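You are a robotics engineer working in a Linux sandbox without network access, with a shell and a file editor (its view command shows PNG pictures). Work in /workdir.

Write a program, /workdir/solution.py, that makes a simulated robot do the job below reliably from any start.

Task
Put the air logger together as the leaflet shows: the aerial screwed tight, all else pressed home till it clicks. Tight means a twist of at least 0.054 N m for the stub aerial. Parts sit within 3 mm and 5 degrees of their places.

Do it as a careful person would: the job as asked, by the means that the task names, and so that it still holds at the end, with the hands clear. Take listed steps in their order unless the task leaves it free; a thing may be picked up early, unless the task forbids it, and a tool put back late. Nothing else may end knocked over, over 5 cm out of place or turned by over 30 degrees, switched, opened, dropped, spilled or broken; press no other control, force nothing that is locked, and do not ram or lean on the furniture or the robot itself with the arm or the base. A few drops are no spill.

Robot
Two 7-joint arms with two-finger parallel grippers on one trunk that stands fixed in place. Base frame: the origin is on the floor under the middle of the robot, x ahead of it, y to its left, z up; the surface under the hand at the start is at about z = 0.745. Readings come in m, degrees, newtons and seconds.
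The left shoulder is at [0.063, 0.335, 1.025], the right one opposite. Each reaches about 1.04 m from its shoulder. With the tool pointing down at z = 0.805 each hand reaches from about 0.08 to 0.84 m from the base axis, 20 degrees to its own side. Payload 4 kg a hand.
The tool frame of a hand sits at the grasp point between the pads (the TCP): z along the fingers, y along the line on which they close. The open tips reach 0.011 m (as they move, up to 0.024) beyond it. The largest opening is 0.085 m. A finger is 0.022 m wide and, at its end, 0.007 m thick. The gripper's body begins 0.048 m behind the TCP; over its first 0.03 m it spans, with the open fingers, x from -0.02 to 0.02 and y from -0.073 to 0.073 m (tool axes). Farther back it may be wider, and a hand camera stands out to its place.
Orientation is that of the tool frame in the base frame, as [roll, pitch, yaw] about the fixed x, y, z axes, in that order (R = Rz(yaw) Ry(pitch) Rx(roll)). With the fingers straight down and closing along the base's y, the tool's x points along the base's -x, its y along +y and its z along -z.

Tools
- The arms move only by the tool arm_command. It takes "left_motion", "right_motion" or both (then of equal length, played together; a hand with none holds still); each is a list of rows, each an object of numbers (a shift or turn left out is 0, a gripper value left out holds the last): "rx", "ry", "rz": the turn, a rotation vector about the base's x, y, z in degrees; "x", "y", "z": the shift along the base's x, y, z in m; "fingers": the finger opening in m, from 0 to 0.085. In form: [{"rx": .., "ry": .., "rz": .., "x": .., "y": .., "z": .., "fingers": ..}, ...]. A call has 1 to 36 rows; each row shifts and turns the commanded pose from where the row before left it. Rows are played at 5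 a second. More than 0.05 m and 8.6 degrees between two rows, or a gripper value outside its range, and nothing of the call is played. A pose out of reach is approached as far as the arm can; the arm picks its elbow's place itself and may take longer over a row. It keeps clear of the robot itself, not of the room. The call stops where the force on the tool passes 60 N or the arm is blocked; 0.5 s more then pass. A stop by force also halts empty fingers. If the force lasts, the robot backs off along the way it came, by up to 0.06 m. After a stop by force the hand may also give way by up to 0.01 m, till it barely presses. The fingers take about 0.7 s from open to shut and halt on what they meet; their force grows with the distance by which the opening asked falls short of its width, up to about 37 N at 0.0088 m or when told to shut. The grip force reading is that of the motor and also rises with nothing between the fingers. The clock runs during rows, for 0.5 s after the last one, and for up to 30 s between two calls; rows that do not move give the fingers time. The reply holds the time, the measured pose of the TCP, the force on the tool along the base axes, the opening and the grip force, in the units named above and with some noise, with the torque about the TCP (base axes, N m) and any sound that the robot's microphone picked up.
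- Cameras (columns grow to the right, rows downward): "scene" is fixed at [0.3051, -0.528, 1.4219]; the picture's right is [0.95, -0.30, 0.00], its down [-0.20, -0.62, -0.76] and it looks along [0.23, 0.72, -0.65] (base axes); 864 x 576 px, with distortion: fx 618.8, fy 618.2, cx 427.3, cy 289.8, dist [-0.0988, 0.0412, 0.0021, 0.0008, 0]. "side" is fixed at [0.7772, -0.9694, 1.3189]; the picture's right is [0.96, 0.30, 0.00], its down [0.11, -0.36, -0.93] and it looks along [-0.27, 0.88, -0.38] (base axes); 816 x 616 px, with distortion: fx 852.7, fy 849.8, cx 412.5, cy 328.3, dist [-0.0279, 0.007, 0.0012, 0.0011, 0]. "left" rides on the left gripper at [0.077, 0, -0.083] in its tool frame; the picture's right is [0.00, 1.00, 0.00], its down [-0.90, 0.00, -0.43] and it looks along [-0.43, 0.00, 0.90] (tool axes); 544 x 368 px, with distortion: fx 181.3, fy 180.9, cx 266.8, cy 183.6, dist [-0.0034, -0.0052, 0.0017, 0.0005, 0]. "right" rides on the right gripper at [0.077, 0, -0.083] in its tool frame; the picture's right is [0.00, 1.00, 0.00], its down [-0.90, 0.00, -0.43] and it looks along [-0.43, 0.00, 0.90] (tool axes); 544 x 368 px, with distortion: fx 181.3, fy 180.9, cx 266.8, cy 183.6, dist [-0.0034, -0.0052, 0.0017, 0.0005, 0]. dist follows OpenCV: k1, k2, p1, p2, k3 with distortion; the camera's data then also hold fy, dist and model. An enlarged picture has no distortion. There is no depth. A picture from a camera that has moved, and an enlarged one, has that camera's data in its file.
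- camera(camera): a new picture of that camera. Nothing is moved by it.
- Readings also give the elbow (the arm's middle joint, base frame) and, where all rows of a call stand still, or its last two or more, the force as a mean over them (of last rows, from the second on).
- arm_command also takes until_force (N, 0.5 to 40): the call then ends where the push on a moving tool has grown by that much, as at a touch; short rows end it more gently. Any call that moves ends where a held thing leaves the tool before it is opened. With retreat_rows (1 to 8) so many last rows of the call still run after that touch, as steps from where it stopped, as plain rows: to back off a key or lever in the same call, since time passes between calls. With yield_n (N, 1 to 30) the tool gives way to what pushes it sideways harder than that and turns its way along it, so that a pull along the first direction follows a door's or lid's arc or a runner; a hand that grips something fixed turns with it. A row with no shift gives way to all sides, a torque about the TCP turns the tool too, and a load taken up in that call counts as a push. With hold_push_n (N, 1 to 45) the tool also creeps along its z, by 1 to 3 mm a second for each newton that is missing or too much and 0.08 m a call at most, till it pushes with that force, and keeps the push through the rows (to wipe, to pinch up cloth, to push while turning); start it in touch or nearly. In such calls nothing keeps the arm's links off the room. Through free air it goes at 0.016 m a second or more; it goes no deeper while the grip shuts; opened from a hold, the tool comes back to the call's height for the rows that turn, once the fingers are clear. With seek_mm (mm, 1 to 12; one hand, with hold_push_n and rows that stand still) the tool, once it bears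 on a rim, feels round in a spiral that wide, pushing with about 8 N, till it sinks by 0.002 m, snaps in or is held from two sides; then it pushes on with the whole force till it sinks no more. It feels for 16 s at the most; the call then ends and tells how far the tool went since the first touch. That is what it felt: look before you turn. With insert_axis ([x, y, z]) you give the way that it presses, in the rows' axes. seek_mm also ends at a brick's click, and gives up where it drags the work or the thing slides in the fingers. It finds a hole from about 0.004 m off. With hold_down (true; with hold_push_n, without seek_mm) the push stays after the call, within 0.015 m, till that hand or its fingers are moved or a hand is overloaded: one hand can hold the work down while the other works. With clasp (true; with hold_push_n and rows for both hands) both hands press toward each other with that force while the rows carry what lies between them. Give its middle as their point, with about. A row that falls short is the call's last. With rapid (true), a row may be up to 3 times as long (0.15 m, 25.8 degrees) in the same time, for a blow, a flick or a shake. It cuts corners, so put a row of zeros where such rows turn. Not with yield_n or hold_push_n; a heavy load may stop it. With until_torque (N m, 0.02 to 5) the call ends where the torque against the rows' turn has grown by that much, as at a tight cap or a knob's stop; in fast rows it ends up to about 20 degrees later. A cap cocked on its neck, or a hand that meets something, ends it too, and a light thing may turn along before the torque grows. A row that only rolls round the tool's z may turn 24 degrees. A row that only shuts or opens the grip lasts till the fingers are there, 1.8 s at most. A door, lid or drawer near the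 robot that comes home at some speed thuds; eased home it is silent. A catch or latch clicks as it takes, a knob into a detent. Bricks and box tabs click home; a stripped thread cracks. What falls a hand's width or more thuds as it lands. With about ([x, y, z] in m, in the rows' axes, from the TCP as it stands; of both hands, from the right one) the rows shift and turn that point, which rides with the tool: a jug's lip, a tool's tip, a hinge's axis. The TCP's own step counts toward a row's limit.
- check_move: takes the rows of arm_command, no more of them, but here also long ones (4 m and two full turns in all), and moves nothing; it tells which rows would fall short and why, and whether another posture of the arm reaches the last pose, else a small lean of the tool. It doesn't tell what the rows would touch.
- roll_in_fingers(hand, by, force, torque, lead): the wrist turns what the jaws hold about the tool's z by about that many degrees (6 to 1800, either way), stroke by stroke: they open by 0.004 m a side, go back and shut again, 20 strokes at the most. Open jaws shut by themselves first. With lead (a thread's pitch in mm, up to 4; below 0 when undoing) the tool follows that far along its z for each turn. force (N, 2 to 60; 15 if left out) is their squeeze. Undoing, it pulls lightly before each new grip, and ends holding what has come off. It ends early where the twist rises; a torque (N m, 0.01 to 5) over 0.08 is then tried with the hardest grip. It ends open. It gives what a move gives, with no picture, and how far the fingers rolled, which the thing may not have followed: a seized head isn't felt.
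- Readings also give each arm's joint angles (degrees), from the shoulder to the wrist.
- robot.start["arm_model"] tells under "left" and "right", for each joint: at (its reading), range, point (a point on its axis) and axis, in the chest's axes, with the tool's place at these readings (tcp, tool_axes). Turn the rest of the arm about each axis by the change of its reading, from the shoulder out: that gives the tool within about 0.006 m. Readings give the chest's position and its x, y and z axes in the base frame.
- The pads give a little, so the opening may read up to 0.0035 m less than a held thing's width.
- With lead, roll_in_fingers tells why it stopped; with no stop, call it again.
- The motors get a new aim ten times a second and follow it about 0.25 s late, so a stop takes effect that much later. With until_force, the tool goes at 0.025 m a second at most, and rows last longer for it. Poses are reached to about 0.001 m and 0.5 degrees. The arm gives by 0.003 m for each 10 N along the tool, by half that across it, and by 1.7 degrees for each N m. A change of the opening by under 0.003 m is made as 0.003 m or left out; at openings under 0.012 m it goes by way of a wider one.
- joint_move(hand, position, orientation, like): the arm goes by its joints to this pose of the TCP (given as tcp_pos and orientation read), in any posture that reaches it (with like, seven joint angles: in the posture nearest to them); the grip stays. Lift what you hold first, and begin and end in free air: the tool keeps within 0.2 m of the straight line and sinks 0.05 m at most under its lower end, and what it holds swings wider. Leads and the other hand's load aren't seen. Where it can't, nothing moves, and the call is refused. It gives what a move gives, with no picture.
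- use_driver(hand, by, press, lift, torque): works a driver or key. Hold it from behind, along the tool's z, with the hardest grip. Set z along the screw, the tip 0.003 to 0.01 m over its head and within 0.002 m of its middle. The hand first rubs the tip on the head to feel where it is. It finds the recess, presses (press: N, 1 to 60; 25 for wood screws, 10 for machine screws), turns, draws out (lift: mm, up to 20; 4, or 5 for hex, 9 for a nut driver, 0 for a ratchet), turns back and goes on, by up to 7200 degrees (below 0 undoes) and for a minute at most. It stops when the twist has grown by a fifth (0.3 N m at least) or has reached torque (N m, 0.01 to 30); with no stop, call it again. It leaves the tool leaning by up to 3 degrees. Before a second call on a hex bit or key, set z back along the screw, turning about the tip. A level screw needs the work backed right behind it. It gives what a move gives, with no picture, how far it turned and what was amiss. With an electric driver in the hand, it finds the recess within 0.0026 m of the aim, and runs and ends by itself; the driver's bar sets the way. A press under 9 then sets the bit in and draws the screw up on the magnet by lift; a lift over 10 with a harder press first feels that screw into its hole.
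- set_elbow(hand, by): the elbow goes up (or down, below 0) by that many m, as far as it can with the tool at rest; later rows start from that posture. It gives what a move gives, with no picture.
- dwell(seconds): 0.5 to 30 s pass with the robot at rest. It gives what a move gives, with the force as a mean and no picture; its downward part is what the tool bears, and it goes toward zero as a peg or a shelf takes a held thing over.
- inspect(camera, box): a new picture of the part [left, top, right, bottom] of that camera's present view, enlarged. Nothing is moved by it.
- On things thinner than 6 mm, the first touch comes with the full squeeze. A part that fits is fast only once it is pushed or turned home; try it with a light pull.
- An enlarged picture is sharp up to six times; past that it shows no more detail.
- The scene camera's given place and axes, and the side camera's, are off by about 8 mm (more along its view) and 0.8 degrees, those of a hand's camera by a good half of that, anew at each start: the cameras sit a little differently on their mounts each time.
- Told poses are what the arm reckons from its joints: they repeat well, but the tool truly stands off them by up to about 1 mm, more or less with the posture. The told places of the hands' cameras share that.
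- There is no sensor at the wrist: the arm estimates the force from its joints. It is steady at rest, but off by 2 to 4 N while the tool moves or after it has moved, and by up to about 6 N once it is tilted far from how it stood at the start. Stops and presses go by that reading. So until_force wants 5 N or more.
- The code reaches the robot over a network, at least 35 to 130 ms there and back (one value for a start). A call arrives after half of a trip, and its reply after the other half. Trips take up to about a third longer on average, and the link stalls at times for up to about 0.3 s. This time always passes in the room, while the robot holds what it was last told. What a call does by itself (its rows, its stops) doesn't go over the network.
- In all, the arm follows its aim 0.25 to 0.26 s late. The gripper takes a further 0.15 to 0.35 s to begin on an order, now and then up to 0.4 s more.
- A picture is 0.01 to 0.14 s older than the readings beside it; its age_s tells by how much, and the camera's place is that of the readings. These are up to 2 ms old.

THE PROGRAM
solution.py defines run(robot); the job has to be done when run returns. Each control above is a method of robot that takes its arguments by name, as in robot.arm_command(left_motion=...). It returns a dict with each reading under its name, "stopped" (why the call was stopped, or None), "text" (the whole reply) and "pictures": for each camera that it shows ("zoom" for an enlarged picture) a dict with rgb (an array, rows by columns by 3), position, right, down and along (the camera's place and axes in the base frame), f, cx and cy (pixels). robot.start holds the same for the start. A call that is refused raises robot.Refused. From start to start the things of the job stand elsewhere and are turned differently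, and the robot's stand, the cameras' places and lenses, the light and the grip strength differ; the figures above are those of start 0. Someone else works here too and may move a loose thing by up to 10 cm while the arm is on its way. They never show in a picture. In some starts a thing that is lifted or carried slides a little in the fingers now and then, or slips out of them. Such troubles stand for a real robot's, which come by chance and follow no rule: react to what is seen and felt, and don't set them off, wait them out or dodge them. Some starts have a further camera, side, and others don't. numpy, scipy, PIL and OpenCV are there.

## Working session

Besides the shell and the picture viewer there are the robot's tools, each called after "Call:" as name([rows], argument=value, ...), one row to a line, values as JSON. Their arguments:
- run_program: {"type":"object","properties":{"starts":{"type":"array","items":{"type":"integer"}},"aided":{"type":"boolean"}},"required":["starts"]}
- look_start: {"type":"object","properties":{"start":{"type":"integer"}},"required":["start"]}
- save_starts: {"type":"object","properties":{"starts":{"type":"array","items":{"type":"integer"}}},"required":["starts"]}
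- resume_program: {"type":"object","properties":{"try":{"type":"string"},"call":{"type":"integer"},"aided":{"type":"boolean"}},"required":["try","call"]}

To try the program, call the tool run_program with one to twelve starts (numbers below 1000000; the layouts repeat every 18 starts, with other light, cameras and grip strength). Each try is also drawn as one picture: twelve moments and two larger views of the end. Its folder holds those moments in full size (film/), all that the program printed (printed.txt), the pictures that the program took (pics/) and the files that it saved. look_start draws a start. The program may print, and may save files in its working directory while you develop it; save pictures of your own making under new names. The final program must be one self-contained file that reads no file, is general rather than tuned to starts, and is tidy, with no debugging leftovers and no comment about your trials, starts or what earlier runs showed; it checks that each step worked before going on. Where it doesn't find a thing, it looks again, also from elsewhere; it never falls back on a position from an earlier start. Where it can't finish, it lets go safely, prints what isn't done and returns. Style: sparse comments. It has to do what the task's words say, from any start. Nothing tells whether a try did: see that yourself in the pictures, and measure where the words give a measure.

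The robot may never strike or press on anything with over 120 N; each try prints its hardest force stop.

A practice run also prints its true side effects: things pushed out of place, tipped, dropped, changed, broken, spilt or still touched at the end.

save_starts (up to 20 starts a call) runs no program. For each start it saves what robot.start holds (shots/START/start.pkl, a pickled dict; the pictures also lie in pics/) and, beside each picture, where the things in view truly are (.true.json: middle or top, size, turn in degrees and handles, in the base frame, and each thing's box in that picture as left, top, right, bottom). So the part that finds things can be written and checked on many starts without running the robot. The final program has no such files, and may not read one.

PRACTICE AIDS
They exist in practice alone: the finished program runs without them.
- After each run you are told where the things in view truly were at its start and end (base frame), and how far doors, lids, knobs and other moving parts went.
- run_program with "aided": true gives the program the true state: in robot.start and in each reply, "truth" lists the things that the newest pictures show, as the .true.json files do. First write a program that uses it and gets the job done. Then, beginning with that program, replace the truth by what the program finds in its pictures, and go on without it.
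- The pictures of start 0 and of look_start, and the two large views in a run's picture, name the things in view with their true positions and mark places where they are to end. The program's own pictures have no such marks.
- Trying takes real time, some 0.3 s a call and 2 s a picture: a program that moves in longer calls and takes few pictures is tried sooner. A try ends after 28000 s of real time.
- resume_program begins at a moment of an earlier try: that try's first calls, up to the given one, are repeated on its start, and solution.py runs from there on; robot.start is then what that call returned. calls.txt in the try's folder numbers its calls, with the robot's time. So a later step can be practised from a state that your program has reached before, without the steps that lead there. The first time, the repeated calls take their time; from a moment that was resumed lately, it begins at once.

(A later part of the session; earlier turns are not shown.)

```bash
cd /workdir; cat src/d_arm.py src/f_bench.py
```

```text
# ---------------------------------------------------------------- one arm

class Trouble(Exception):
    """A step went wrong and may be tried again."""


class Slipped(Trouble):
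    """The part is no longer in the hand or on its seat."""

    def __init__(self, part, why):
        super().__init__(why)
        self.part = part


class Blocked(Trouble):
    """A move could not be begun."""


def camera_pose(picture):
    axes = np.array([picture["right"], picture["down"], picture["along"]]).T
    return placed(picture["position"], Rotation.from_matrix(axes))


class Arm:
    LINK_RADIUS = 50.0
    LEAST_BEND = 25.0
    SWINGS = (20, 35, 5, 50, -10, 65)

    def __init__(self, robot, hand):
        self.robot, self.hand, self.side = robot, hand, 1 if hand == "left" else -1
        start, model = robot.start, robot.start["arm_model"][hand]
        chest = placed(start["chest position"], Rotation.from_matrix(np.array(start["chest axes"]).T))
        self.zero, self.range = np.array(model["at"]), np.array(model["range"])
        self.points = apply(chest, 1000 * np.array(model["point"]))
        self.axes = np.array(model["axis"]) @ chest[:3, :3].T
        self.home = chest @ placed(model["tcp"], Rotation.from_matrix(np.array(model["tool_axes"]).T))
        self.shoulder, self.wrist = self.points[1], apply(inverse(self.home), self.points[5])
        self.stretch = norm(self.chain([0, 0, 0, self.LEAST_BEND, 0, 0, 0])[1][5] - self.shoulder)
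        self.read(start)
        self.aim = self.tool
        self.lens = start["pictures"][hand]
        self.mount = inverse(self.tool) @ camera_pose(self.lens)
        self.calibrated = False
        self.held, self.hold, self.heard, self.reply = None, None, "", start

    def read(self, reply):
        angles = Rotation.from_euler("xyz", reply[self.hand + "_orientation"], degrees=True)
        self.tool = placed(reply[self.hand + "_tcp_pos"], angles)
        self.joints = np.array(reply[self.hand + "_joint angles"])
        self.opening = 1000 * reply[self.hand + "_opening"]

    def call(self, control, **arguments):
        """Returns why the call stopped early, if it did."""
        try:
            reply = getattr(self.robot, control)(**arguments)
        except self.robot.Refused as refusal:
            raise Blocked(f"the robot refused a move ({refusal})") from None
        self.read(reply)
        self.heard += " " + str(reply.get("heard") or "")
        self.reply = reply
        if any("out of reach" in key for key in reply) and norm(twist(inverse(self.tool) @ self.aim)) > 8:
            self.aim = self.tool
            raise Trouble("the arm fell short")
        if reply["stopped"]:
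            self.aim = self.tool
            if "left the tool" in reply["stopped"] and self.held:
                part, self.held = self.held, None
                raise Slipped(part, "it slipped out of the fingers")
        return reply["stopped"]

    def play(self, rows, **options):
        for first in range(0, len(rows), 36):
            stopped = self.call("arm_command", **{self.hand + "_motion": rows[first:first + 36]},
                                **options)
            if stopped:
                return stopped
        return None

    def move(self, goal, step=25.0, opening=None, rest=1, **options):
        """Goes straight to a pose; returns why it stopped early, if it did."""
        shift = goal[:3, 3] - self.aim[:3, 3]
        spin = twist(goal @ inverse(self.aim))[3:]
        count = max(1, math.ceil(norm(shift) / step), math.ceil(norm(spin) / 7))
        row = dict(zip(("x", "y", "z", "rx", "ry", "rz"), (np.r_[shift / 1000, spin] / count).tolist()))
        if opening is not None:
            row["fingers"] = min(opening, 85) / 1000
        start, self.aim = self.aim, goal
        stopped = self.play([row] * count + [{}] * rest, **options)
        if stopped and "row's line" in stopped:
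            along = shift / norm(shift)
            self.aim = pose(*along * (along @ (self.tool - start)[:3, 3])) @ start
        return stopped

    def go(self, goal, **options):
        if self.move(goal, **options):
            raise Trouble("the hand met something")

    def fingers(self, opening):
        self.play([{"fingers": min(opening, 85) / 1000}])

    def settle(self, goal):
        """Goes to a pose and trims away what the joints leave of the sideways error."""
        self.go(goal, step=12)
        for _ in range(3):
            error = (goal - self.tool)[:2, 3]
            if norm(error) < 0.35:
                break
            self.go(pose(*0.8 * np.clip(error, -1, 1)) @ self.aim)

    def lower(self, depth, force, step=3.0):
        """Goes straight down; True if the push grew by that force on the way."""
        return bool(self.move(pose(z=-depth) @ self.aim, step, until_force=force))

    def burden(self):
        return [(self.held.shape, self.tool @ self.hold)] if self.held else []

    def at(self, T):
        return norm(twist(inverse(self.tool) @ self.drawn_in(T))) < 5

    # ---- postures

    def chain(self, joints):
        """The tool's pose and each joint's point and axis."""
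        T, points, axes = np.eye(4), [], []
        for point, axis, angle in zip(self.points, self.axes, np.asarray(joints) - self.zero):
            points.append(apply(T, point))
            axes.append(T[:3, :3] @ axis)
            link = pose(0, 0, 0, *axis * angle)
            link[:3, 3] = point - link[:3, :3] @ point
            T = T @ link
        return T @ self.home, np.array(points), np.array(axes)

    def solve(self, goal, swing):
        """Joint angles for a pose, with the elbow swung out of its upright plane."""
        outward = heading(apply(goal, self.wrist) - self.shoulder)
        roll = wrap(outward - heading(goal[:, 0]))
        joints = np.array([-self.side * outward, 35, swing, 90, 0, 55, self.side * roll])
        for _ in range(40):
            T, points, axes = self.chain(joints)
            error = np.r_[goal[:3, 3] - T[:3, 3], 5 * twist(goal @ inverse(T))[3:]]
            if norm(error) < 0.2:
                return wrap(joints)
            slopes = np.c_[np.radians(np.cross(axes, T[:3, 3] - points)), 5 * axes].T
            slopes[:, 2] = 0
            step = np.linalg.solve(slopes.T @ slopes + 0.01 * np.eye(7), slopes.T @ error)
            joints = joints + step * min(1.0, 15 / abs(step).max())
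        return None

    def postures(self, goal, now, play):
        """Postures for a pose that keep the shoulder's winding and leave the joints some play."""
        for swing in self.SWINGS:
            joints = self.solve(goal, swing)
            if joints is None:
                continue
            if abs(joints[4]) > 90:
                joints = wrap(joints * [1, 1, 1, 1, 1, -1, 1] + [0, 0, 0, 0, 180, 0, 180])
            mirrored = wrap(joints * [1, -1, 1, 1, 1, 1, 1] + [180, 0, 180, 0, 0, 0, 0])
            for option in (joints, mirrored):
                spare = np.minimum(option - self.range[:, 0], self.range[:, 1] - option)
                change = option - now
                if spare[:6].min() > 6 and spare[6] > play and abs(change[0] + change[2]) < 150 \
                        and max(abs(change[0]), abs(change[2])) < 150:
                    yield option

    def short_by(self, T):
        return norm(apply(T, self.wrist) - self.shoulder) - self.stretch

    def drawn_in(self, T):
        """The nearest pose at that height that is in reach."""
        outward = np.r_[T[:2, 3] - self.shoulder[:2], 0]
        while self.short_by(T) > 0:
            T = pose(*-3 * outward / norm(outward)) @ T
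        return T

    def bulk(self, T):
        """Corner points of the hand and its load."""
        points = hand_shape(round(self.opening)).points
        if self.held:
            points = np.vstack([points, apply(self.hold, self.held.shape.points)])
        return apply(T, points)

    def sweep(self, start, end, count=15):
        """The chain at even steps of a move by joints."""
        return [self.chain(start + share * (end - start)) for share in np.linspace(0, 1, count)]

    def overstep(self, start, end, room):
        """How far a move by joints leaves the free room."""
        worst, lowest = [], []
        for T, points, _ in self.sweep(start, end):
            links = abs(points[2:, 1]).max() + self.LINK_RADIUS - room.side
            worst.append(max(room.overstep(self.bulk(T)), links))
            lowest.append(self.bulk(T)[:, 2].min())
        sinks = min(room.top, lowest[0] - 15, lowest[-1] - 15) - min(lowest)
        return max(max(worst) - worst[0], worst[-1], sinks)

    def route(self, goal, room, play=12):
        """Poses and postures that lead to a goal, by the room's middle if the direct way is too wide."""
        if self.at(goal):
            return []
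        goal, routes = self.drawn_in(goal), []
        leaving, arriving = (self.drawn_in(room.inward(T)) for T in (self.tool, goal))
        for stops in ([goal], [leaving, goal], [arriving, goal], [leaving, arriving, goal]):
            legs, now, worst = [], self.joints, 0.0
            for T in stops:
                best = None
                for joints in self.postures(T, now, play if T is goal else 3):
                    over = self.overstep(now, joints, room)
                    if best is None or over < best[0] - 2:
                        best = over, joints
                    if over < 1:
                        break
                if best is None:
                    break
                worst, now = max(worst, best[0]), best[1]
                legs.append((T, now))
            else:
                routes.append((worst + 2 * len(legs), legs))
                if worst < 1:
                    break
        if not routes:
            raise Blocked("no posture reaches there")
        return min(routes, key=lambda route: route[0])[1]

    def travel(self, goal, room, play=12):
        for T, joints in self.route(goal, room, play):
            angles = Rotation.from_matrix(T[:3, :3]).as_euler("xyz", degrees=True)
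            if self.call("joint_move", hand=self.hand, position=(T[:3, 3] / 1000).tolist(),
                         orientation=angles.tolist(), like=joints.tolist()):
                raise Trouble("the arm met something")
            self.aim = T

    # ---- the hand's camera

    def look(self, points=None, others=()):
        """An enlarged picture that holds these points, or the whole view."""
        height, width = self.lens["rgb"].shape[:2]
        size = np.array([width, height])
        camera, middle, share = self.tool @ self.mount, size / 2, 1.0
        if points is not None:
            local = apply(inverse(camera), points)
            pixels = local[:, :2] / np.maximum(local[:, 2:], 10) * self.lens["f"]
            pixels = np.clip(pixels + [self.lens["cx"], self.lens["cy"]], 0, size)
            middle = (pixels.min(axis=0) + pixels.max(axis=0)) / 2
            share = np.clip((np.ptp(pixels, axis=0) / size).max(), 1 / 5.9, 1.0)
        half = size * share / 2
        middle = np.clip(middle, half, size - half)
        box = np.r_[middle - half, middle + half].round().astype(int).tolist()
        reply = self.robot.inspect(camera=self.hand, box=box)
        picture = reply["pictures"]["zoom"]
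        self.heard += " " + str(reply.get("heard") or "")
        hand = hand_shape(round(self.opening), palm=False), self.tool
        return View(picture, camera, [hand, *others])


@dataclass
class Room:
    """The space that is taken to be free: over the things, and little farther out than they are."""
    side: float = 465.0
    far: float = 560.0
    top: float = HEADROOM

    def beyond(self, points):
        """How far points lie behind the plane in which the leaflet may lean."""
        return max(0.0, (points[:, 0] - 0.6 * (points[:, 2] - TABLE)).max() - self.far)

    def overstep(self, points):
        return max(abs(points[:, 1]).max() - self.side, 3 * self.beyond(points))

    def inward(self, T):
        x, y, z = T[:3, 3]
        limit = self.side - 150
        return pose(min(x, self.far - 20) - x, np.clip(y, -limit, limit) - y,
                    max(z, self.top + 95) - z) @ T


# ---------------------------------------------------------------- knowing where things are

LOOKOUTS = [(380, 250), (570, 250), (570, 0), (380, 0)]
SURE, LIKELY, FAINT = 0.68, 0.55, 0.42
FALL = 45.0
ROUGH = (FREE, FREE, 2.0, 0.3, 0.3, 5.0)


def around(shape, T, margin):
    low, high = shape.low - [margin, margin, 0], shape.high + [margin, margin, 0]
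    return apply(T, block(*zip(low, high)))


class Bench:
    """The arms, and what their cameras have shown of the things on the bench."""

    def __init__(self, robot):
        self.arms = [Arm(robot, "left"), Arm(robot, "right")]
        self.arm, self.room = None, Room()
        self.spots, self.fitted, self.ground = {}, (), []
        self.fallen, self.stance = {}, None

    def shape(self, part):
        return logger(self.fitted) if part is BASE else part.shape

    def things(self, but=None):
        return [(self.shape(part), T) for part, T in self.spots.items() if part is not but]

    def note(self, part, T):
        self.spots[part] = T
        self.ground.append(T[:2, 3])
        points = np.vstack([apply(place, shape.points) for shape, place in self.things()])
        self.room.far = max(self.room.far, points[:, 0].max() + 8)
        self.room.side = max(self.room.side, abs(points[:, 1]).max() + 45)
        self.room.top = max(HEADROOM, points[:, 2].max() + 10)

    def forget(self, *parts):
        for part in parts:
            T, holder = self.spots.pop(part, None), self.spots.get(HOLDER)
            if part is AERIAL and T is not None and holder is not None and norm((T - holder)[:2, 3]) < 4:
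                del self.spots[HOLDER]

    def use(self, arm):
        """Parks the other arm."""
        if arm is not self.arm:
            for other in self.arms:
                if other is not arm:
                    self.rise(other)
                    other.travel(pointing((240, 390 * other.side, 1060), 0), self.room)
            self.arm = arm

    def rise(self, arm, height=None):
        lift = (height or self.room.top + 55) - arm.tool[2, 3]
        if lift > 4:
            arm.go(arm.drawn_in(pose(z=lift) @ arm.aim), step=35, rest=0)

    def look(self, part, T, margin, others=()):
        """A picture of a thing, with all else that may hide it."""
        arm, points = self.arm, around(self.shape(part), T, margin)
        if arm.tool[2, 3] < TABLE + 100:
            local = apply(inverse(arm.tool), points)
            local[:, 0] = np.maximum(local[:, 0], min(-30, local[:, 0].max() - 135))
            points = apply(arm.tool, local)
        return arm.look(points, [*self.things(but=part), *arm.burden(), *others])

    def survey(self):
        """Finds all things whose place is not known."""
        for part, xy in self.fallen.items():
            if part in self.missing() and xy is not None:
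                self.examine(part, xy)
                self.fallen[part] = None
        for again, (yaw, shift) in enumerate(((0, 0), (-25, -45), (25, 35))):
            if not self.missing():
                return
            self.rise(self.arm)
            lookouts = [pointing((x + shift, y - shift / 2, TABLE + 295), yaw) for x, y in LOOKOUTS]
            charts = []
            for lookout in lookouts:
                self.arm.travel(lookout, self.room)
                charts.append(Chart(self.arm.look(None, self.arm.burden())))
            for part in self.missing():
                if part is AERIAL and HOLDER not in self.spots:
                    self.discover(HOLDER, charts, lookouts)
                if part not in self.spots and part not in self.fallen:
                    self.discover(part, charts, lookouts)
                if BASE in self.spots:
                    self.calibrate()
            for part in self.missing():
                if BASE in self.spots and (again or part in self.fallen):
                    found = candidates(part.shape, [part], charts, self.things(BASE), 5)
                    found.sort(key=lambda spot: max(0.0, spot[0][0] - self.room.far) / 60 - math.log(spot[2]))
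                    spots = [xy for xy, _, _ in found[:2]]
                    spots += [apply(self.spots[BASE], (x, 0, 0))[:2] for x in (-50, 50) if again == 1]
                    any(self.examine(part, xy) for xy in spots)
        if self.missing():
            raise Trouble("not found: " + ", ".join(part.name for part in self.missing()))

    def missing(self):
        return [part for part in (BASE, COVER, AERIAL, BATTERY, DUST, CAP, DISPLAY, KNOB, GAS)
                if part not in (*self.spots, *self.fitted, self.arm.held)]

    def examine(self, part, xy):
        """Looks from three sides for a part that may have fallen near a spot."""
        arm, shape, views = self.arm, part.shape, []
        self.rise(arm)
        space = apply(pose(*xy, TABLE + 20), circle(FALL + shape.radius) @ np.eye(2, 3))
        for yaw in heading(xy - arm.shoulder[:2]) + np.array([-115, 0, 115]):
            T = pointing((*xy, self.room.top + 70), yaw) @ pose(x=35)
            with suppress(Blocked):
                arm.travel(pose(x=-self.room.beyond(arm.bulk(T))) @ T, self.room, play=3)
                views.append(arm.look(space))
        if len(views) < 2:
            return False
        near = any(other.distance(apply(inverse(T), [[*xy, TABLE + 3]])) < FALL + shape.radius
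                   for other, T in self.things())
        fit = match_fallen(part, views, xy, FALL, range(0, 48, 7) if near else (0,))
        trace("examine", part.name, xy, round(fit.score, 2), twist(fit.T), "tilt %.0f" % tilt(fit.T), dev_true(part, fit.T))
        if fit.score < LIKELY + 0.05:
            return False
        T = fit.T
        for view in views:
            view.blockers += self.things()
        if part.mark and upended(part, views, T):
            T = refine(shape, views, spun(T, shape.middle, 180 * T[:3, 1]), LOOSE).T
            trace("upended", tilt(T))
        if not part.period:
            T = T @ pose(rz=heading(T[2]))
        if tilt(T) < 6 and T[2, 3] < TABLE + (8 if part is AERIAL else 2):
            T = refine(shape, views, resting(T, 6 * (T[2, 3] > TABLE + 3))).T
        elif apply(T, shape.points)[:, 2].min() < TABLE + 1.5:
            T = grounded(shape, T)
        self.note(part, T)
        return True

    def discover(self, part, charts, lookouts):
        shape, colours = self.shape(part), [part]
        if part is BASE:
            colours = [COVER] if COVER in self.fitted else [BASE, *self.fitted]
        spots = candidates(shape, colours, charts, self.things(), 4)
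        if part is HOLDER:
            shape = PERCHED
        yaws = turns(shape, part.period)
        if part.period == 360:
            yaws = turns(shape, 360, within=12)
            yaws = np.r_[yaws, yaws + 180]
        for xy, yaw, _ in spots:
            guess = pose(*xy, TABLE, rz=yaw)
            for lookout in sorted(lookouts, key=lambda T: self.remoteness(T, xy))[:2]:
                self.arm.travel(lookout, self.room)
                view = self.arm.look(around(shape, guess, 28), self.things() + self.arm.burden())
                fit = match(shape, view, guess, yaws, 25, RESTING if self.arm.calibrated else ROUGH)
                trace("discover", part.name, xy, round(fit.score, 2), twist(fit.T))
                if fit.score > SURE:
                    self.note(part, fit.T)
                    if part is HOLDER and refine(AERIAL.shape, [view], fit.T @ pose(z=6)).score > LIKELY:
                        self.note(AERIAL, fit.T @ pose(z=6))
                    return
                if fit.score < 0.45:
                    break

    def recheck(self, part, radius, others=()):
        """Measures a thing again from where the hand is; forgets it if it has gone."""
        T, shape = self.spots[part], self.shape(part)
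        view = self.look(part, T, radius + 4, others)
        fit = refine(shape, [view], T)
        if fit.score < SURE + 0.1 or norm((fit.T - T)[:3, 3]) > 2:
            yaws = turns(shape, part.period if tilt(T) < 20 else 360, 12)
            other = match(shape, view, T, yaws, radius, RESTING)
            fit = max(fit, other, key=lambda fit: fit.score)
        trace("recheck", part.name, round(fit.score, 2), twist(fit.T), twist(inverse(T) @ fit.T)[[0, 1, 5]], dev_true(part, fit.T))
        if fit.score < (FAINT if norm((fit.T - T)[:3, 3]) < 1.5 else LIKELY):
            self.forget(part)
            raise Trouble(f"the {part.name} is not where it was")
        self.note(part, fit.T)
        return fit.T

    def remoteness(self, lookout, xy):
        here = self.arm.at(lookout)
        return norm(xy - lookout[:2, 3]) - 70 * here

    def calibrate(self):
        """Finds how the camera sits on the hand, from views of the base from four sides."""
        arm, shape = self.arm, self.shape(BASE)
        for _ in range(0 if arm.calibrated else 3):
            middle = self.spots[BASE][:3, 3]
            outward, seen = heading(middle - arm.shoulder), []
            self.rise(arm)
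            for yaw, height in ((-120, 215), (-40, 145), (40, 215), (120, 145)):
                arm.travel(pointing((*middle[:2], TABLE + height), outward + yaw), self.room, play=3)
                view = self.look(BASE, self.spots[BASE], 22)
                fit = match(shape, view, self.spots[BASE], [-2, 0, 2], 18, ROUGH)
                fit = refine(shape, [view], fit.T, (FREE, FREE, 8, 1.5, 1.5, 5))
                trace("calib view", round(fit.score, 2), twist(fit.T))
                if fit.score > LIKELY:
                    seen.append((view.camera, fit))
            if len(seen) < 4:
                continue
            correction, T, misfit = hand_eye(seen, shape.middle)
            trace("calib", twist(correction), twist(T), misfit)
            if misfit < 1.0:
                arm.mount, arm.calibrated = arm.mount @ correction, True
                self.note(BASE, resting(T))
                return
        if not arm.calibrated:
            self.forget(BASE)
            raise Trouble("the hand's camera could not be calibrated")


def hand_eye(seen, middle):
    """The camera's correction and the thing's pose that agree best with all the views."""
    centre = pose(*middle)
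    start = resting(seen[0][1].T)
    slack = np.diag(np.square([0.3, 0.3, 0.4, 0.06, 0.06, 0.1]))
    weights = [np.linalg.inv(np.linalg.cholesky(fit.spread + slack)) for _, fit in seen]

    def gaps(x):
        T = start @ pose(*x[6:]) @ centre
        shown = [camera @ pose(*x[:6]) @ inverse(camera) @ fit.T @ centre for camera, fit in seen]
        return [np.r_[S[:3, 3] - T[:3, 3], twist(S @ inverse(T))[3:]] for S in shown]

    def errors(x):
        priors = x / [6, 6, 6, 0.6, 0.6, 0.6, FREE, FREE, 0.1, 0.05, 0.05, FREE]
        return np.concatenate([priors, *(w @ gap for w, gap in zip(weights, gaps(x)))])

    x = least_squares(errors, np.zeros(12)).x
    return pose(*x[:6]), start @ pose(*x[6:]), max(norm(gap[:2]) for gap in gaps(x))
```

```bash
cd /workdir; cat src/g_hands.py src/h_job.py
```

```text
# ---------------------------------------------------------------- picking up and putting down

GAP = 14.0
CARRY = TABLE + 57
STILL = (0.02, 0.3, 0.02, 0.02, 0.02, 0.1)
SUNK = (0.02, 0.3, 5.0, 0.02, 0.02, 0.1)
SWUNG = (3.0, 0.3, 5.0, 0.02, 8.0, 0.1)


LEANS = (0, 20, -20, 35, 50, -40, 90, -90, 140, -130, 180)


def span(part, yaw):
    """The part's width between fingers that are turned by this angle."""
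    return 2 * part.shape.high[0] if part.period == 180 and yaw % 180 else part.width


def grip_on(part, yaw, lean=0.0):
    """The tool's pose in the part's frame; a hand that leans far takes the cover by its end."""
    x, reach = 0.0, fingertip(span(part, yaw))
    if part is COVER and 20 < abs(lean) < 180:
        x = -64 * np.sign(lean) * math.cos(math.radians(yaw))
    if abs(lean) > 60:
        return pointing((x, 0, {AERIAL: 22, COVER: 13}.get(part, 9)), yaw, lean) @ pose(z=5 - reach)
    tips = max(part.tips, 2 + 11 * math.sin(math.radians(abs(lean))))
    return pointing((x, 0, tips), yaw, lean) @ pose(z=-reach)


def stance_after(part, yaw, lean):
    """How a grip can set the part down, with the hand leaning no more than the bench allows."""
    pitch = 90 * math.ceil((lean - 50) / 90) if lean != -40 else 0
    return grounded(part.shape, pose(ry=-90 if lean == -130 else pitch) @ pose(rz=-yaw))


class Hands(Bench):
    def awkwardness(self, arm, T, opening, but, play=12):
        """How badly the hand fits in at a pose; None if the arm can't take it."""
        hand, cost = hand_shape(round(opening)), 0.0
        points, wrist = apply(T, hand.points), apply(T, arm.wrist)
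        if points[:, 2].min() < TABLE + 0.5 or arm.short_by(T) > -6 or wrist[0] < 190:
            return None
        for place in (T, pose(z=70) @ T) if T[2, 2] > -0.98 else [T]:
            joints = next(arm.postures(place, arm.joints, play), None)
            if joints is None:
                return None
            cost += (max(0.0, 300 - wrist[0]) / 5 + max(0.0, joints[3] - 115)) * (1 + T[2, 2])
        for shape, place in self.things(but):
            if norm((place - T)[:2, 3]) < 220 + shape.radius:
                clearance = hand.distance(apply(inverse(T) @ place, shape.skin)).min()
                cost += max(0.0, 12 - clearance) ** 2
        across = max(0.0, -arm.side * wrist[1] - 0.6 * wrist[0])
        return cost + across + self.room.overstep(points)

    def grasps(self, arm, part, lean=0, step=None):
        """Costs, turns and poses of the tool on a part for picking it up."""
        T = self.spots[part]
        outward = heading(T[:3, 3] - arm.shoulder)
        for yaw in range(0, 360, step or min(part.period, 180) or 15):
            grip, width = grip_on(part, yaw, lean), span(part, yaw)
            tool, pads = T @ grip, np.vstack([pad.points for pad in hand_shape(round(width)).solids[:2]])
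            if tool[2, 2] > -0.55 or abs(tool[2, 1]) > 0.55:
                continue
            lowest = min(apply(place @ grip, pads)[:, 2].min() for place in (T, stance_after(part, yaw, lean)))
            grip = grip @ pose(z=min(0.0, lowest - TABLE - 1.8) / 0.64)
            cost = self.awkwardness(arm, T @ grip, width + GAP, part)
            if cost is not None:
                cost += abs(wrap(heading(tool[:, 0]) - outward)) / 30 + 100 * abs(tool[2, 1]) * (not part.period)
                yield cost, yaw, grip

    def aloft(self, T, height):
        """The pose raised till the hand and its load are over a height."""
        return pose(z=max(0.0, height - self.arm.bulk(T)[:, 2].min())) @ T

    def headroom(self, path, margin, but=None):
        """By how much a path has to be raised for the hand and its load to clear the things."""
        arm, lift = self.arm, 0
        bodies = [(hand_shape(round(arm.opening)), pose()), (arm.held.shape, arm.hold)]
        for shape, place in self.things(but):
            skin = apply(place, shape.skin)
            for T in path:
                while lift < 90 and norm((place - T)[:2, 3]) < 220 + shape.radius and any(
                        body.distance(apply(inverse(pose(z=lift) @ T @ hold), skin)).min() < margin
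                        for body, hold in bodies):
                    lift += 5
        return lift

    def carry(self, goal):
        """Takes the load to over a pose, no higher than the things on the way call for."""
        arm = self.arm
        self.rise(arm, self.aloft(arm.aim, CARRY)[2, 3])
        goal = self.aloft(goal, CARRY)
        stops = [arm.joints] + [joints for _, joints in arm.route(goal, self.room)]
        path = [T for leg in zip(stops, stops[1:]) for T, _, _ in arm.sweep(*leg, 25)]
        lift = max([self.headroom(path, 18)] + [(self.aloft(T, TABLE + 30) - T)[2, 3] for T in path])
        trace("carry", lift, len(stops))
        self.rise(arm, arm.tool[2, 3] + lift)
        arm.travel(pose(z=lift) @ goal, self.room)

    def pick(self, arm, part, grip, width):
        """Takes a part up; False if the arm can't go there."""
        standoff = fingertip(width) - apply(inverse(grip), part.shape.points)[:, 2].min() + 12
        try:
            self.use(arm)
            self.calibrate()
            self.rise(arm)
            over = self.spots[part] @ grip @ pose(z=-standoff - 40)
            arm.travel(self.aloft(over, self.room.top + 15), self.room)
        except Blocked:
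            return False
        arm.go(self.recheck(part, 15) @ grip @ pose(z=-standoff), opening=width + GAP)
        T = self.recheck(part, 6)
        if arm.move(T @ grip, step=5, until_force=12):
            self.forget(*set(self.spots) - {HOLDER, BASE})
            raise Trouble("the fingers met something")
        arm.heard = ""
        arm.fingers(0)
        if abs(arm.opening - width) > 2.5:
            arm.fingers(width + GAP)
            self.forget(part)
            raise Trouble("the grip missed")
        view = self.look(part, T, 6)
        local = inverse(arm.tool) @ T
        centred = arm.tool @ pose(y=-apply(local, part.shape.middle)[1]) @ local
        fit = refine(part.shape, [view], centred)
        arm.held, arm.hold = part, inverse(arm.tool) @ (fit.T if fit.score > FAINT else centred)
        trace("grip", round(fit.score, 2), twist(grip @ arm.hold), dev_true(part, fit.T))
        self.stance = pose(z=TABLE)
        del self.spots[part]
        arm.go(pose(z=20) @ arm.aim, step=8, rest=0)
        return True

    def regauge(self):
        """Measures how the part now sits in the fingers; False if it is not made out."""
        arm, shape = self.arm, self.arm.held.shape
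        view = arm.look(around(shape, arm.tool @ arm.hold, 12))
        pads = pose(z=fingertip(round(arm.opening)) - 5)
        frame, hold = arm.tool @ pads, inverse(pads) @ arm.hold
        fits = [(refine(shape, [view], frame @ hold, sigma, frame), bonus)
                for sigma, bonus in ((STILL, 0.28), (SUNK, 0.18), (SWUNG, 0.0))]
        if max(fit.score for fit, _ in fits) < 0.65:
            fits += [(refine(shape, [view], frame @ pose(z=sunk, ry=swung) @ hold, SWUNG, frame), -0.04)
                     for sunk in (0, 4, 8) for swung in (-20, -10, 0, 10, 20)]
        fit = max(fits, key=lambda pair: pair[0].score + pair[1])[0]
        trace("regauge", *[(round(f.score, 2), twist(inverse(frame) @ f.T @ inverse(hold))[[0, 1, 2, 4]].round(2).tolist()) for f in [f for f, _ in fits[:3]] + [fit]], dev_true(arm.held, fit.T))
        if fit.score > FAINT:
            arm.hold = inverse(arm.tool) @ fit.T
        return fit.score > FAINT

    def free_spots(self, part):
        """Clear places among the things, where both arms reach; the best first."""
        hull = ConvexHull(self.ground)
        spots = GRID[::10, ::10, :2].reshape(-1, 2)
        spots = spots[(spots @ hull.equations[:, :2].T + hull.equations[:, 2]).max(axis=1) < 0]
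        points = level(spots, TABLE + 3)
        clear = np.min([shape.distance(apply(inverse(T), points)) for shape, T in self.things()], axis=0)
        reach = np.max([np.linalg.norm(spots - arm.shoulder[:2], axis=1) for arm in self.arms], axis=0)
        cost = np.maximum(part.shape.radius + 55 - clear, 0) + np.maximum(reach - 600, 0)
        return spots[np.argsort(cost + reach / 50)]

    def put_down(self, later=None):
        """Sets the held part on a clear spot of the bench, with room for a later grip."""
        arm, part, options = self.arm, self.arm.held, []
        for rank, xy in enumerate(self.free_spots(part)[:27:3]):
            for yaw in range(0, 360, 30):
                T = pose(*xy, rz=yaw) @ self.stance
                costs = [self.awkwardness(arm, T @ grip, arm.opening + GAP, None)
                         for grip in (inverse(arm.hold), later) if grip is not None]
                if None not in costs:
                    skin = apply(T, part.shape.skin)
                    clear = min((shape.distance(apply(inverse(place), skin)).min()
                                 for shape, place in self.things()), default=30)
                    options.append((sum(costs) + rank + max(0.0, 30 - clear) ** 2, T))
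        for cost, T in sorted(options, key=lambda option: option[0])[:6]:
            trace("put_down", cost, twist(T))
            try:
                self.carry(T @ inverse(arm.hold))
            except Blocked:
                continue
            arm.go(pose(z=12) @ T @ inverse(arm.hold))
            self.regauge()
            arm.go(pose(z=8) @ T @ inverse(arm.hold))
            self.release()
            return self.note(part, T)
        raise Trouble("no clear spot to put it down")

    def release(self):
        """Lowers the load till it bears, and lets go."""
        arm = self.arm
        arm.lower(arm.bulk(arm.aim)[:, 2].min() - TABLE + 15, 5, step=2)
        arm.go(pose(z=0.3) @ arm.tool)
        self.let_go()

    def let_go(self, gap=GAP):
        arm = self.arm
        nearest = apply(arm.hold, arm.held.shape.points)[:, 2].min()
        arm.held = None
        arm.fingers(arm.opening + gap)
        arm.go(arm.aim @ pose(z=min(-40, nearest - 35)), step=15)

    def handy(self):
        return sorted(self.arms, key=lambda arm: arm is not self.arm)

    def shift(self, part, limit):
        """Moves a part to where both arms reach it, and turns it toward upright on the way."""
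        for lean, arm in product(LEANS, self.handy()):
            grasps = self.grasps(arm, part, lean, 90 if part.period == 180 else None)
            cost, yaw, grip = min(grasps, key=lambda grasp: grasp[0], default=(limit, 0, None))
            if cost < limit and self.pick(arm, part, grip, span(part, yaw)):
                trace("shift", arm.hand, lean, yaw, cost, part.name)
                self.stance = stance_after(part, yaw, lean)
                righting = {90: 50, 140: 50, -90: -40, -130: -40, 180: 140}.get(lean)
                self.put_down(righting and grip_on(part, yaw, righting) @ pose(z=-7))
                return True
        return False

    def make_room(self, part):
        """Moves away the loose part that lies nearest to this one."""
        skin = apply(self.spots[part], part.shape.skin)
        gaps = {other: other.shape.distance(apply(inverse(T), skin)).min()
                for other, T in self.spots.items() if other not in (part, BASE, HOLDER, AERIAL)}
        return any(self.shift(other, 60) for other in sorted(gaps, key=gaps.get) if gaps[other] < 35)
# ---------------------------------------------------------------- the job

NUDGES = [(0, 0), (0, 0), (0.8, 0), (-0.8, 0), (0, 0.8), (0, -0.8), (1.4, 0), (-1.4, 0)]
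STROKE = 144
THREAD, PITCH = 4.0, 1.0
TWIST = 0.07
ATTEMPTS = 7
PUSH = 28
HOME = 1.5
SEATED = (0.03, 0.5, 3.0, 0.005, 0.005, 0.3)


class Job(Hands):
    tight = False

    def assemble(self):
        """Returns the parts that could not be fitted."""
        for step, part in enumerate(STEPS):
            if not self.install(part):
                return STEPS[step:]
        return []

    def install(self, part):
        for attempt in range(ATTEMPTS):
            try:
                if attempt:
                    self.back_off()
                self.use(self.arm or self.arms[0])
                self.survey()
                if self.lies_in_place(part):
                    self.forget(part)
                    self.fitted += (part,)
                if part not in self.fitted:
                    self.fetch(part)
                    self.fit(part)
                self.fasten(part)
                return True
            except Trouble as trouble:
                print(f"{part.name}: {trouble}")
                if isinstance(trouble, Slipped):
                    self.fallen[trouble.part] = self.arm.tool[:2, 3]
        return False

    def back_off(self):
        arm = self.arm or self.arms[0]
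        if not arm.held:
            arm.fingers(arm.opening + 8)
        self.rise(arm)

    def withdraw(self):
        """Leaves the hand empty and clear of everything."""
        arm = self.arm or self.arms[0]
        for way in (self.put_down, self.release, self.let_go):
            with suppress(Trouble):
                if arm.held:
                    way()
        with suppress(Trouble):
            self.back_off()
            self.rise(arm, self.room.top + 125)

    def seat(self, part):
        return self.spots[BASE] @ pose(*part.seat)

    def seatings(self, arm, part, yaws=(0, 180)):
        """Costs and turns of the tool on the base for fitting a part; best with the base in view."""
        sweep = (0, STROKE / 2, STROKE) if part is AERIAL else (0,)
        for yaw in range(0, 360, 20) if part is AERIAL else yaws:
            costs = [self.awkwardness(arm, self.seat(part) @ grip_on(part, yaw - turned),
                                      part.width + GAP, BASE) for turned in sweep]
            if part is AERIAL and None not in costs:
                rolls = [next(arm.postures(self.seat(part) @ grip_on(part, yaw - turned), arm.joints, 12))[6]
                         for turned in (0, STROKE)]
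                costs.append(None if np.ptp(rolls) > 180 else max(costs) + max(0, np.abs(rolls).max() - 125))
            if None not in costs:
                yield max(costs) + 20 * np.sign(part.seat[0]) * math.cos(math.radians(yaw)), yaw

    def fetch(self, part):
        """Gets a part upright into a hand that can seat it, by way of other spots if need be."""
        for _ in range(7):
            if self.arm.held is part and tilt(self.arm.hold) > 168 and tilt(self.stance) < 1:
                return
            if self.arm.held:
                self.put_down()
            if not (self.take(part, 60) or self.shift(part, 60) or self.make_room(part)
                    or self.take(part, 150) or self.shift(part, 150)):
                self.forget(part)
                raise Trouble("no hand can get at it")
        raise Trouble("no arm reaches both it and its place")

    def take(self, part, limit):
        T = self.spots[part]
        if tilt(T) > 1 or (T[2, 3] > TABLE + 1 and part is not AERIAL):
            return False
        for arm in self.handy():
            plans = []
            for cost, yaw, grip in self.grasps(arm, part):
                if part is COVER or not plans:
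                    later = min(self.seatings(arm, part, [yaw] if part is COVER else (0, 180)), default=None)
                if later and cost < limit:
                    plans.append((cost + later[0], yaw, grip))
            for cost, yaw, grip in sorted(plans, key=lambda plan: plan[0])[:2]:
                trace("plan", arm.hand, cost, yaw)
                if self.pick(arm, part, grip, part.width):
                    return True
        return False

    def lies_in_place(self, part):
        if part not in self.spots:
            return False
        T = inverse(self.seat(part)) @ self.spots[part]
        askew = abs(wrap(heading(T[:, 0]) * 360 / part.period)) * part.period / 360 if part.period else 0
        return norm(T[:2, 3]) < 1.6 and T[2, 3] < part.inside + 0.5 and max(tilt(T), askew) < 5

    def over_seat(self, part, yaw, height):
        """The tool's pose that holds the part this high over its seat."""
        grip = inverse(self.arm.hold)
        spin = wrap(yaw - heading(grip[:, 0]))
        if part.period:
            spin = part.period * round(spin / part.period)
        return self.seat(part) @ pose(z=height, rz=spin) @ grip

    def offset(self, part):
        """Where the held part is, seen from its seat."""
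        return (inverse(self.seat(part)) @ self.arm.tool @ self.arm.hold)[:3, 3]

    def fit(self, part):
        """Carries the held part to its seat and leaves it there."""
        arm = self.arm
        yaws = [180 * round(heading(inverse(arm.hold)[:, 0]) / 180)] if part is COVER else (0, 180)
        _, yaw = min(self.seatings(arm, part, yaws), default=(None, None))
        if yaw is None:
            self.put_down()
            raise Trouble("its place is out of this hand's reach")
        over, away = self.over_seat(part, yaw, part.entry + 7), 45 + 0.65 * part.width
        self.carry(min((self.aside(over, side) for side in (-away, away)), key=self.detour))
        self.recheck(BASE, 15)
        if not self.land(part, yaw):
            self.put_down()
            raise Trouble("it has to be taken afresh")
        self.fitted += (part,)
        if part is not AERIAL:
            self.let_go(8)

    def aside(self, T, by):
        """A pose shifted across the base."""
        return pose(*by * self.spots[BASE][:3, 1]) @ T

    def detour(self, T):
        arm = self.arm
        return (norm((T - arm.tool)[:2, 3]) + 2 * self.headroom([T], 8, BASE)
                + 10 * max(0.0, arm.short_by(T) + 6) + 3 * self.room.overstep(arm.bulk(T)))

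    def come_in(self, part, goal):
        """Comes down beside the base, as far as the loose things allow, and across to a pose."""
        path = [self.aside(goal, by) for by in np.linspace(self.offset(part)[1], 0, 8)]
        if norm((path[0] - goal)[:2, 3]) > 10:
            lift = pose(z=self.headroom(path, 8, BASE))
            trace("come_in", lift[2, 3])
            self.arm.go(self.arm.drawn_in(lift @ path[0]), rest=0)
            if lift[2, 3]:
                self.arm.go(self.arm.drawn_in(lift @ goal), rest=0)
        self.arm.go(goal)

    def land(self, part, yaw):
        """Lowers the part till it bears and pushes it in; again, a little aside, if it meets a rim."""
        arm = self.arm
        for attempt, nudge in enumerate(NUDGES):
            if not self.held_straight():
                break
            self.come_in(part, self.over_seat(part, yaw, part.entry + 7))
            if part is not COVER:
                self.recheck(BASE, 5)
            if not self.held_straight():
                break
            arm.settle(self.over_seat(part, yaw, part.entry + 2) @ pose(*nudge))
            trace("before", self.offset(part))
            arm.heard = ""
            if not arm.lower(part.entry + 12, 7):
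                break
            trace("touch", self.offset(part), arm.heard)
            limit = part.inside + (0.08 if part is AERIAL else 0.25) * attempt
            if self.offset(part)[2] > limit and not self.clicked():
                self.wiggle()
                arm.lower(part.entry + 6, 5)
                trace("wiggled", self.offset(part), arm.heard)
            if self.offset(part)[2] < limit or self.clicked():
                if part is AERIAL:
                    return True
                arm.lower(24, PUSH, step=2)
                trace("pushed", self.offset(part), arm.heard)
                if self.clicked():
                    return True
                if self.held_straight(3) and self.offset(part)[2] < min(part.inside - 0.5, 2.5):
                    return True
            arm.go(pose(z=part.entry + 5 - self.offset(part)[2]) @ arm.tool, step=8)
        return False

    def held_straight(self, within=12):
        return self.regauge() and tilt(self.arm.hold) > 180 - within

    def wiggle(self):
        """Rubs the part round a small circle, so that it can drop off a rim into its place."""
        path = np.vstack([[0, 0], circle(1.0, count=8), circle(1.5, count=8), [0, 0]])
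        self.arm.play([{"x": x, "y": y} for x, y in (np.diff(path, axis=0) / 1000).tolist()])

    def clicked(self):
        heard = self.arm.heard
        return max(heard.rfind("snap"), heard.rfind("click")) > heard.rfind("pop")

    def fasten(self, part):
        """Sees that a part on its seat is home, and works on it till it is."""
        if part is AERIAL and not self.tight:
            self.screw()
        for _ in range(3):
            height = self.standing_height(part)
            if part is AERIAL or self.clicked():
                if height is None or height < HOME:
                    return
                if part is AERIAL:
                    raise Trouble("it is tight but not down")
            elif height is None:
                self.fitted = self.fitted[:-1]
                raise Slipped(part, "it is not on its seat")
            if self.press(part) and height < HOME:
                return
        raise Trouble("it does not go home")

    def standing_height(self, part):
        """How far over its seat a part is seen to stand; None if it is not made out."""
        T = self.recheck(BASE, 18 if part is AERIAL else 8) @ pose(*part.seat)
        rest = logger(self.fitted[:-1]), self.spots[BASE]
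        rims = [] if part.rim is None else [(Shape(Solid(prism(part.rim, BOARD, RIM))), rest[1])]
        view = self.arm.look(around(part.shape, T, 8), rims + [rest] * (part is not COVER))
        frame = pose(*T[:3, 3], rz=heading(self.arm.tool[:, 0]))
        fit = max((refine(part.shape, [view], T @ pose(z=height), SEATED, frame)
                   for height in (0, 3)), key=lambda fit: fit.score)
        trace("DONE", part.name, self.arm.heard.split(), round(fit.score, 2), "height", (inverse(T) @ fit.T)[:3, 3], dev_seat(part))
        return (inverse(T) @ fit.T)[2, 3] if fit.score > LIKELY else None

    def press(self, part):
        """Presses on top of a part with the shut fingers; True if the full force was reached."""
        arm = self.arm
        _, yaw = min(self.seatings(arm, part), default=(0, 0))
        top = self.seat(part) @ pose(z=part.shape.high[2] + fingertip(0))
        if not arm.at(top @ pointing((0, 0, 20), yaw)):
            self.rise(arm)
            arm.travel(top @ pointing((0, 0, 90), yaw), self.room)
        arm.fingers(0)
        arm.go(top @ pointing((0, 0, 14), yaw))
        pressed = arm.lower(45, PUSH + 8, step=2)
        arm.go(top @ pointing((0, 0, 20), yaw))
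        arm.fingers(part.width + GAP)
        return pressed

    def wind_back(self, yaw, height=0.0):
        """Turns the open hand back round the aerial, for a new grip."""
        arm, goal = self.arm, self.seat(AERIAL) @ pose(z=height) @ grip_on(AERIAL, yaw)
        angle = heading((inverse(arm.aim) @ goal)[:, 0])
        count = math.ceil(abs(angle) / 24) or 1
        row = dict(zip(("rx", "ry", "rz"), (arm.aim[:3, 2] * angle / count).tolist()))
        arm.aim = arm.aim @ pose(rz=angle)
        if arm.play([row] * count + [{}]):
            raise Trouble("the hand met something")
        arm.go(goal)

    def stroke(self, angle):
        """Turns the aerial, pressing so that the thread takes and the logger stays put."""
        arm = self.arm
        arm.fingers(AERIAL.width - 4.4)
        if arm.opening < AERIAL.width - 3:
            raise Trouble("the fingers closed on nothing")
        arm.go(pose(z=-6) @ arm.aim, rest=0)
        arm.go(arm.aim @ pose(rz=angle), rest=0)
        arm.go(pose(z=6) @ arm.aim)
        arm.fingers(AERIAL.width + 9)

    def straddle(self):
        """Brings the open fingers down round the aerial on its post; returns how high it stands."""
        arm = self.arm
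        _, yaw = min(self.seatings(arm, AERIAL), default=(0, 0))
        self.rise(arm)
        arm.fingers(AERIAL.width + GAP)
        arm.travel(self.seat(AERIAL) @ pose(z=85) @ grip_on(AERIAL, yaw), self.room)
        self.recheck(BASE, 15)
        height = self.standing_height(AERIAL)
        if height is None:
            self.fitted = self.fitted[:-1]
            raise Slipped(AERIAL, "it is not on its post")
        arm.go(self.seat(AERIAL) @ pose(z=height) @ grip_on(AERIAL, yaw), step=8)
        return height

    def screw(self):
        """Turns the aerial down its thread, and at the last by feel, till twice running it is tight."""
        arm, stops = self.arm, 0
        height = THREAD if arm.held else self.straddle() - 1
        arm.held = None
        yaw = heading((inverse(self.seat(AERIAL)) @ arm.tool)[:, 0])
        while height > 0.9 * PITCH:
            self.stroke(STROKE)
            height -= PITCH * STROKE / 360
            self.wind_back(yaw, height)
            trace("stroke", height, arm.joints, dev_seat(AERIAL))
        for _ in range(16):
            stopped = arm.call("roll_in_fingers", hand=arm.hand, by=STROKE, force=30, torque=TWIST, lead=PITCH)
            arm.aim = arm.tool
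            trace("roll", stopped, arm.reply.get("fingers rolled"))
            if "twist" not in str(stopped):
                stops = 0
            else:
                stops = stops + 1 if arm.reply.get("fingers rolled", 0) < 15 else 1
            self.wind_back(yaw)
            if stops == 2:
                self.stroke(9)
                self.tight = True
                return arm.go(pose(z=75) @ arm.aim)
        raise Trouble("it does not come tight")


def run(robot):
    job = Job(robot)
    left = job.assemble()
    job.withdraw()
    print("Not fitted: " + ", ".join(part.name for part in left) if left else "The logger is assembled.")
```

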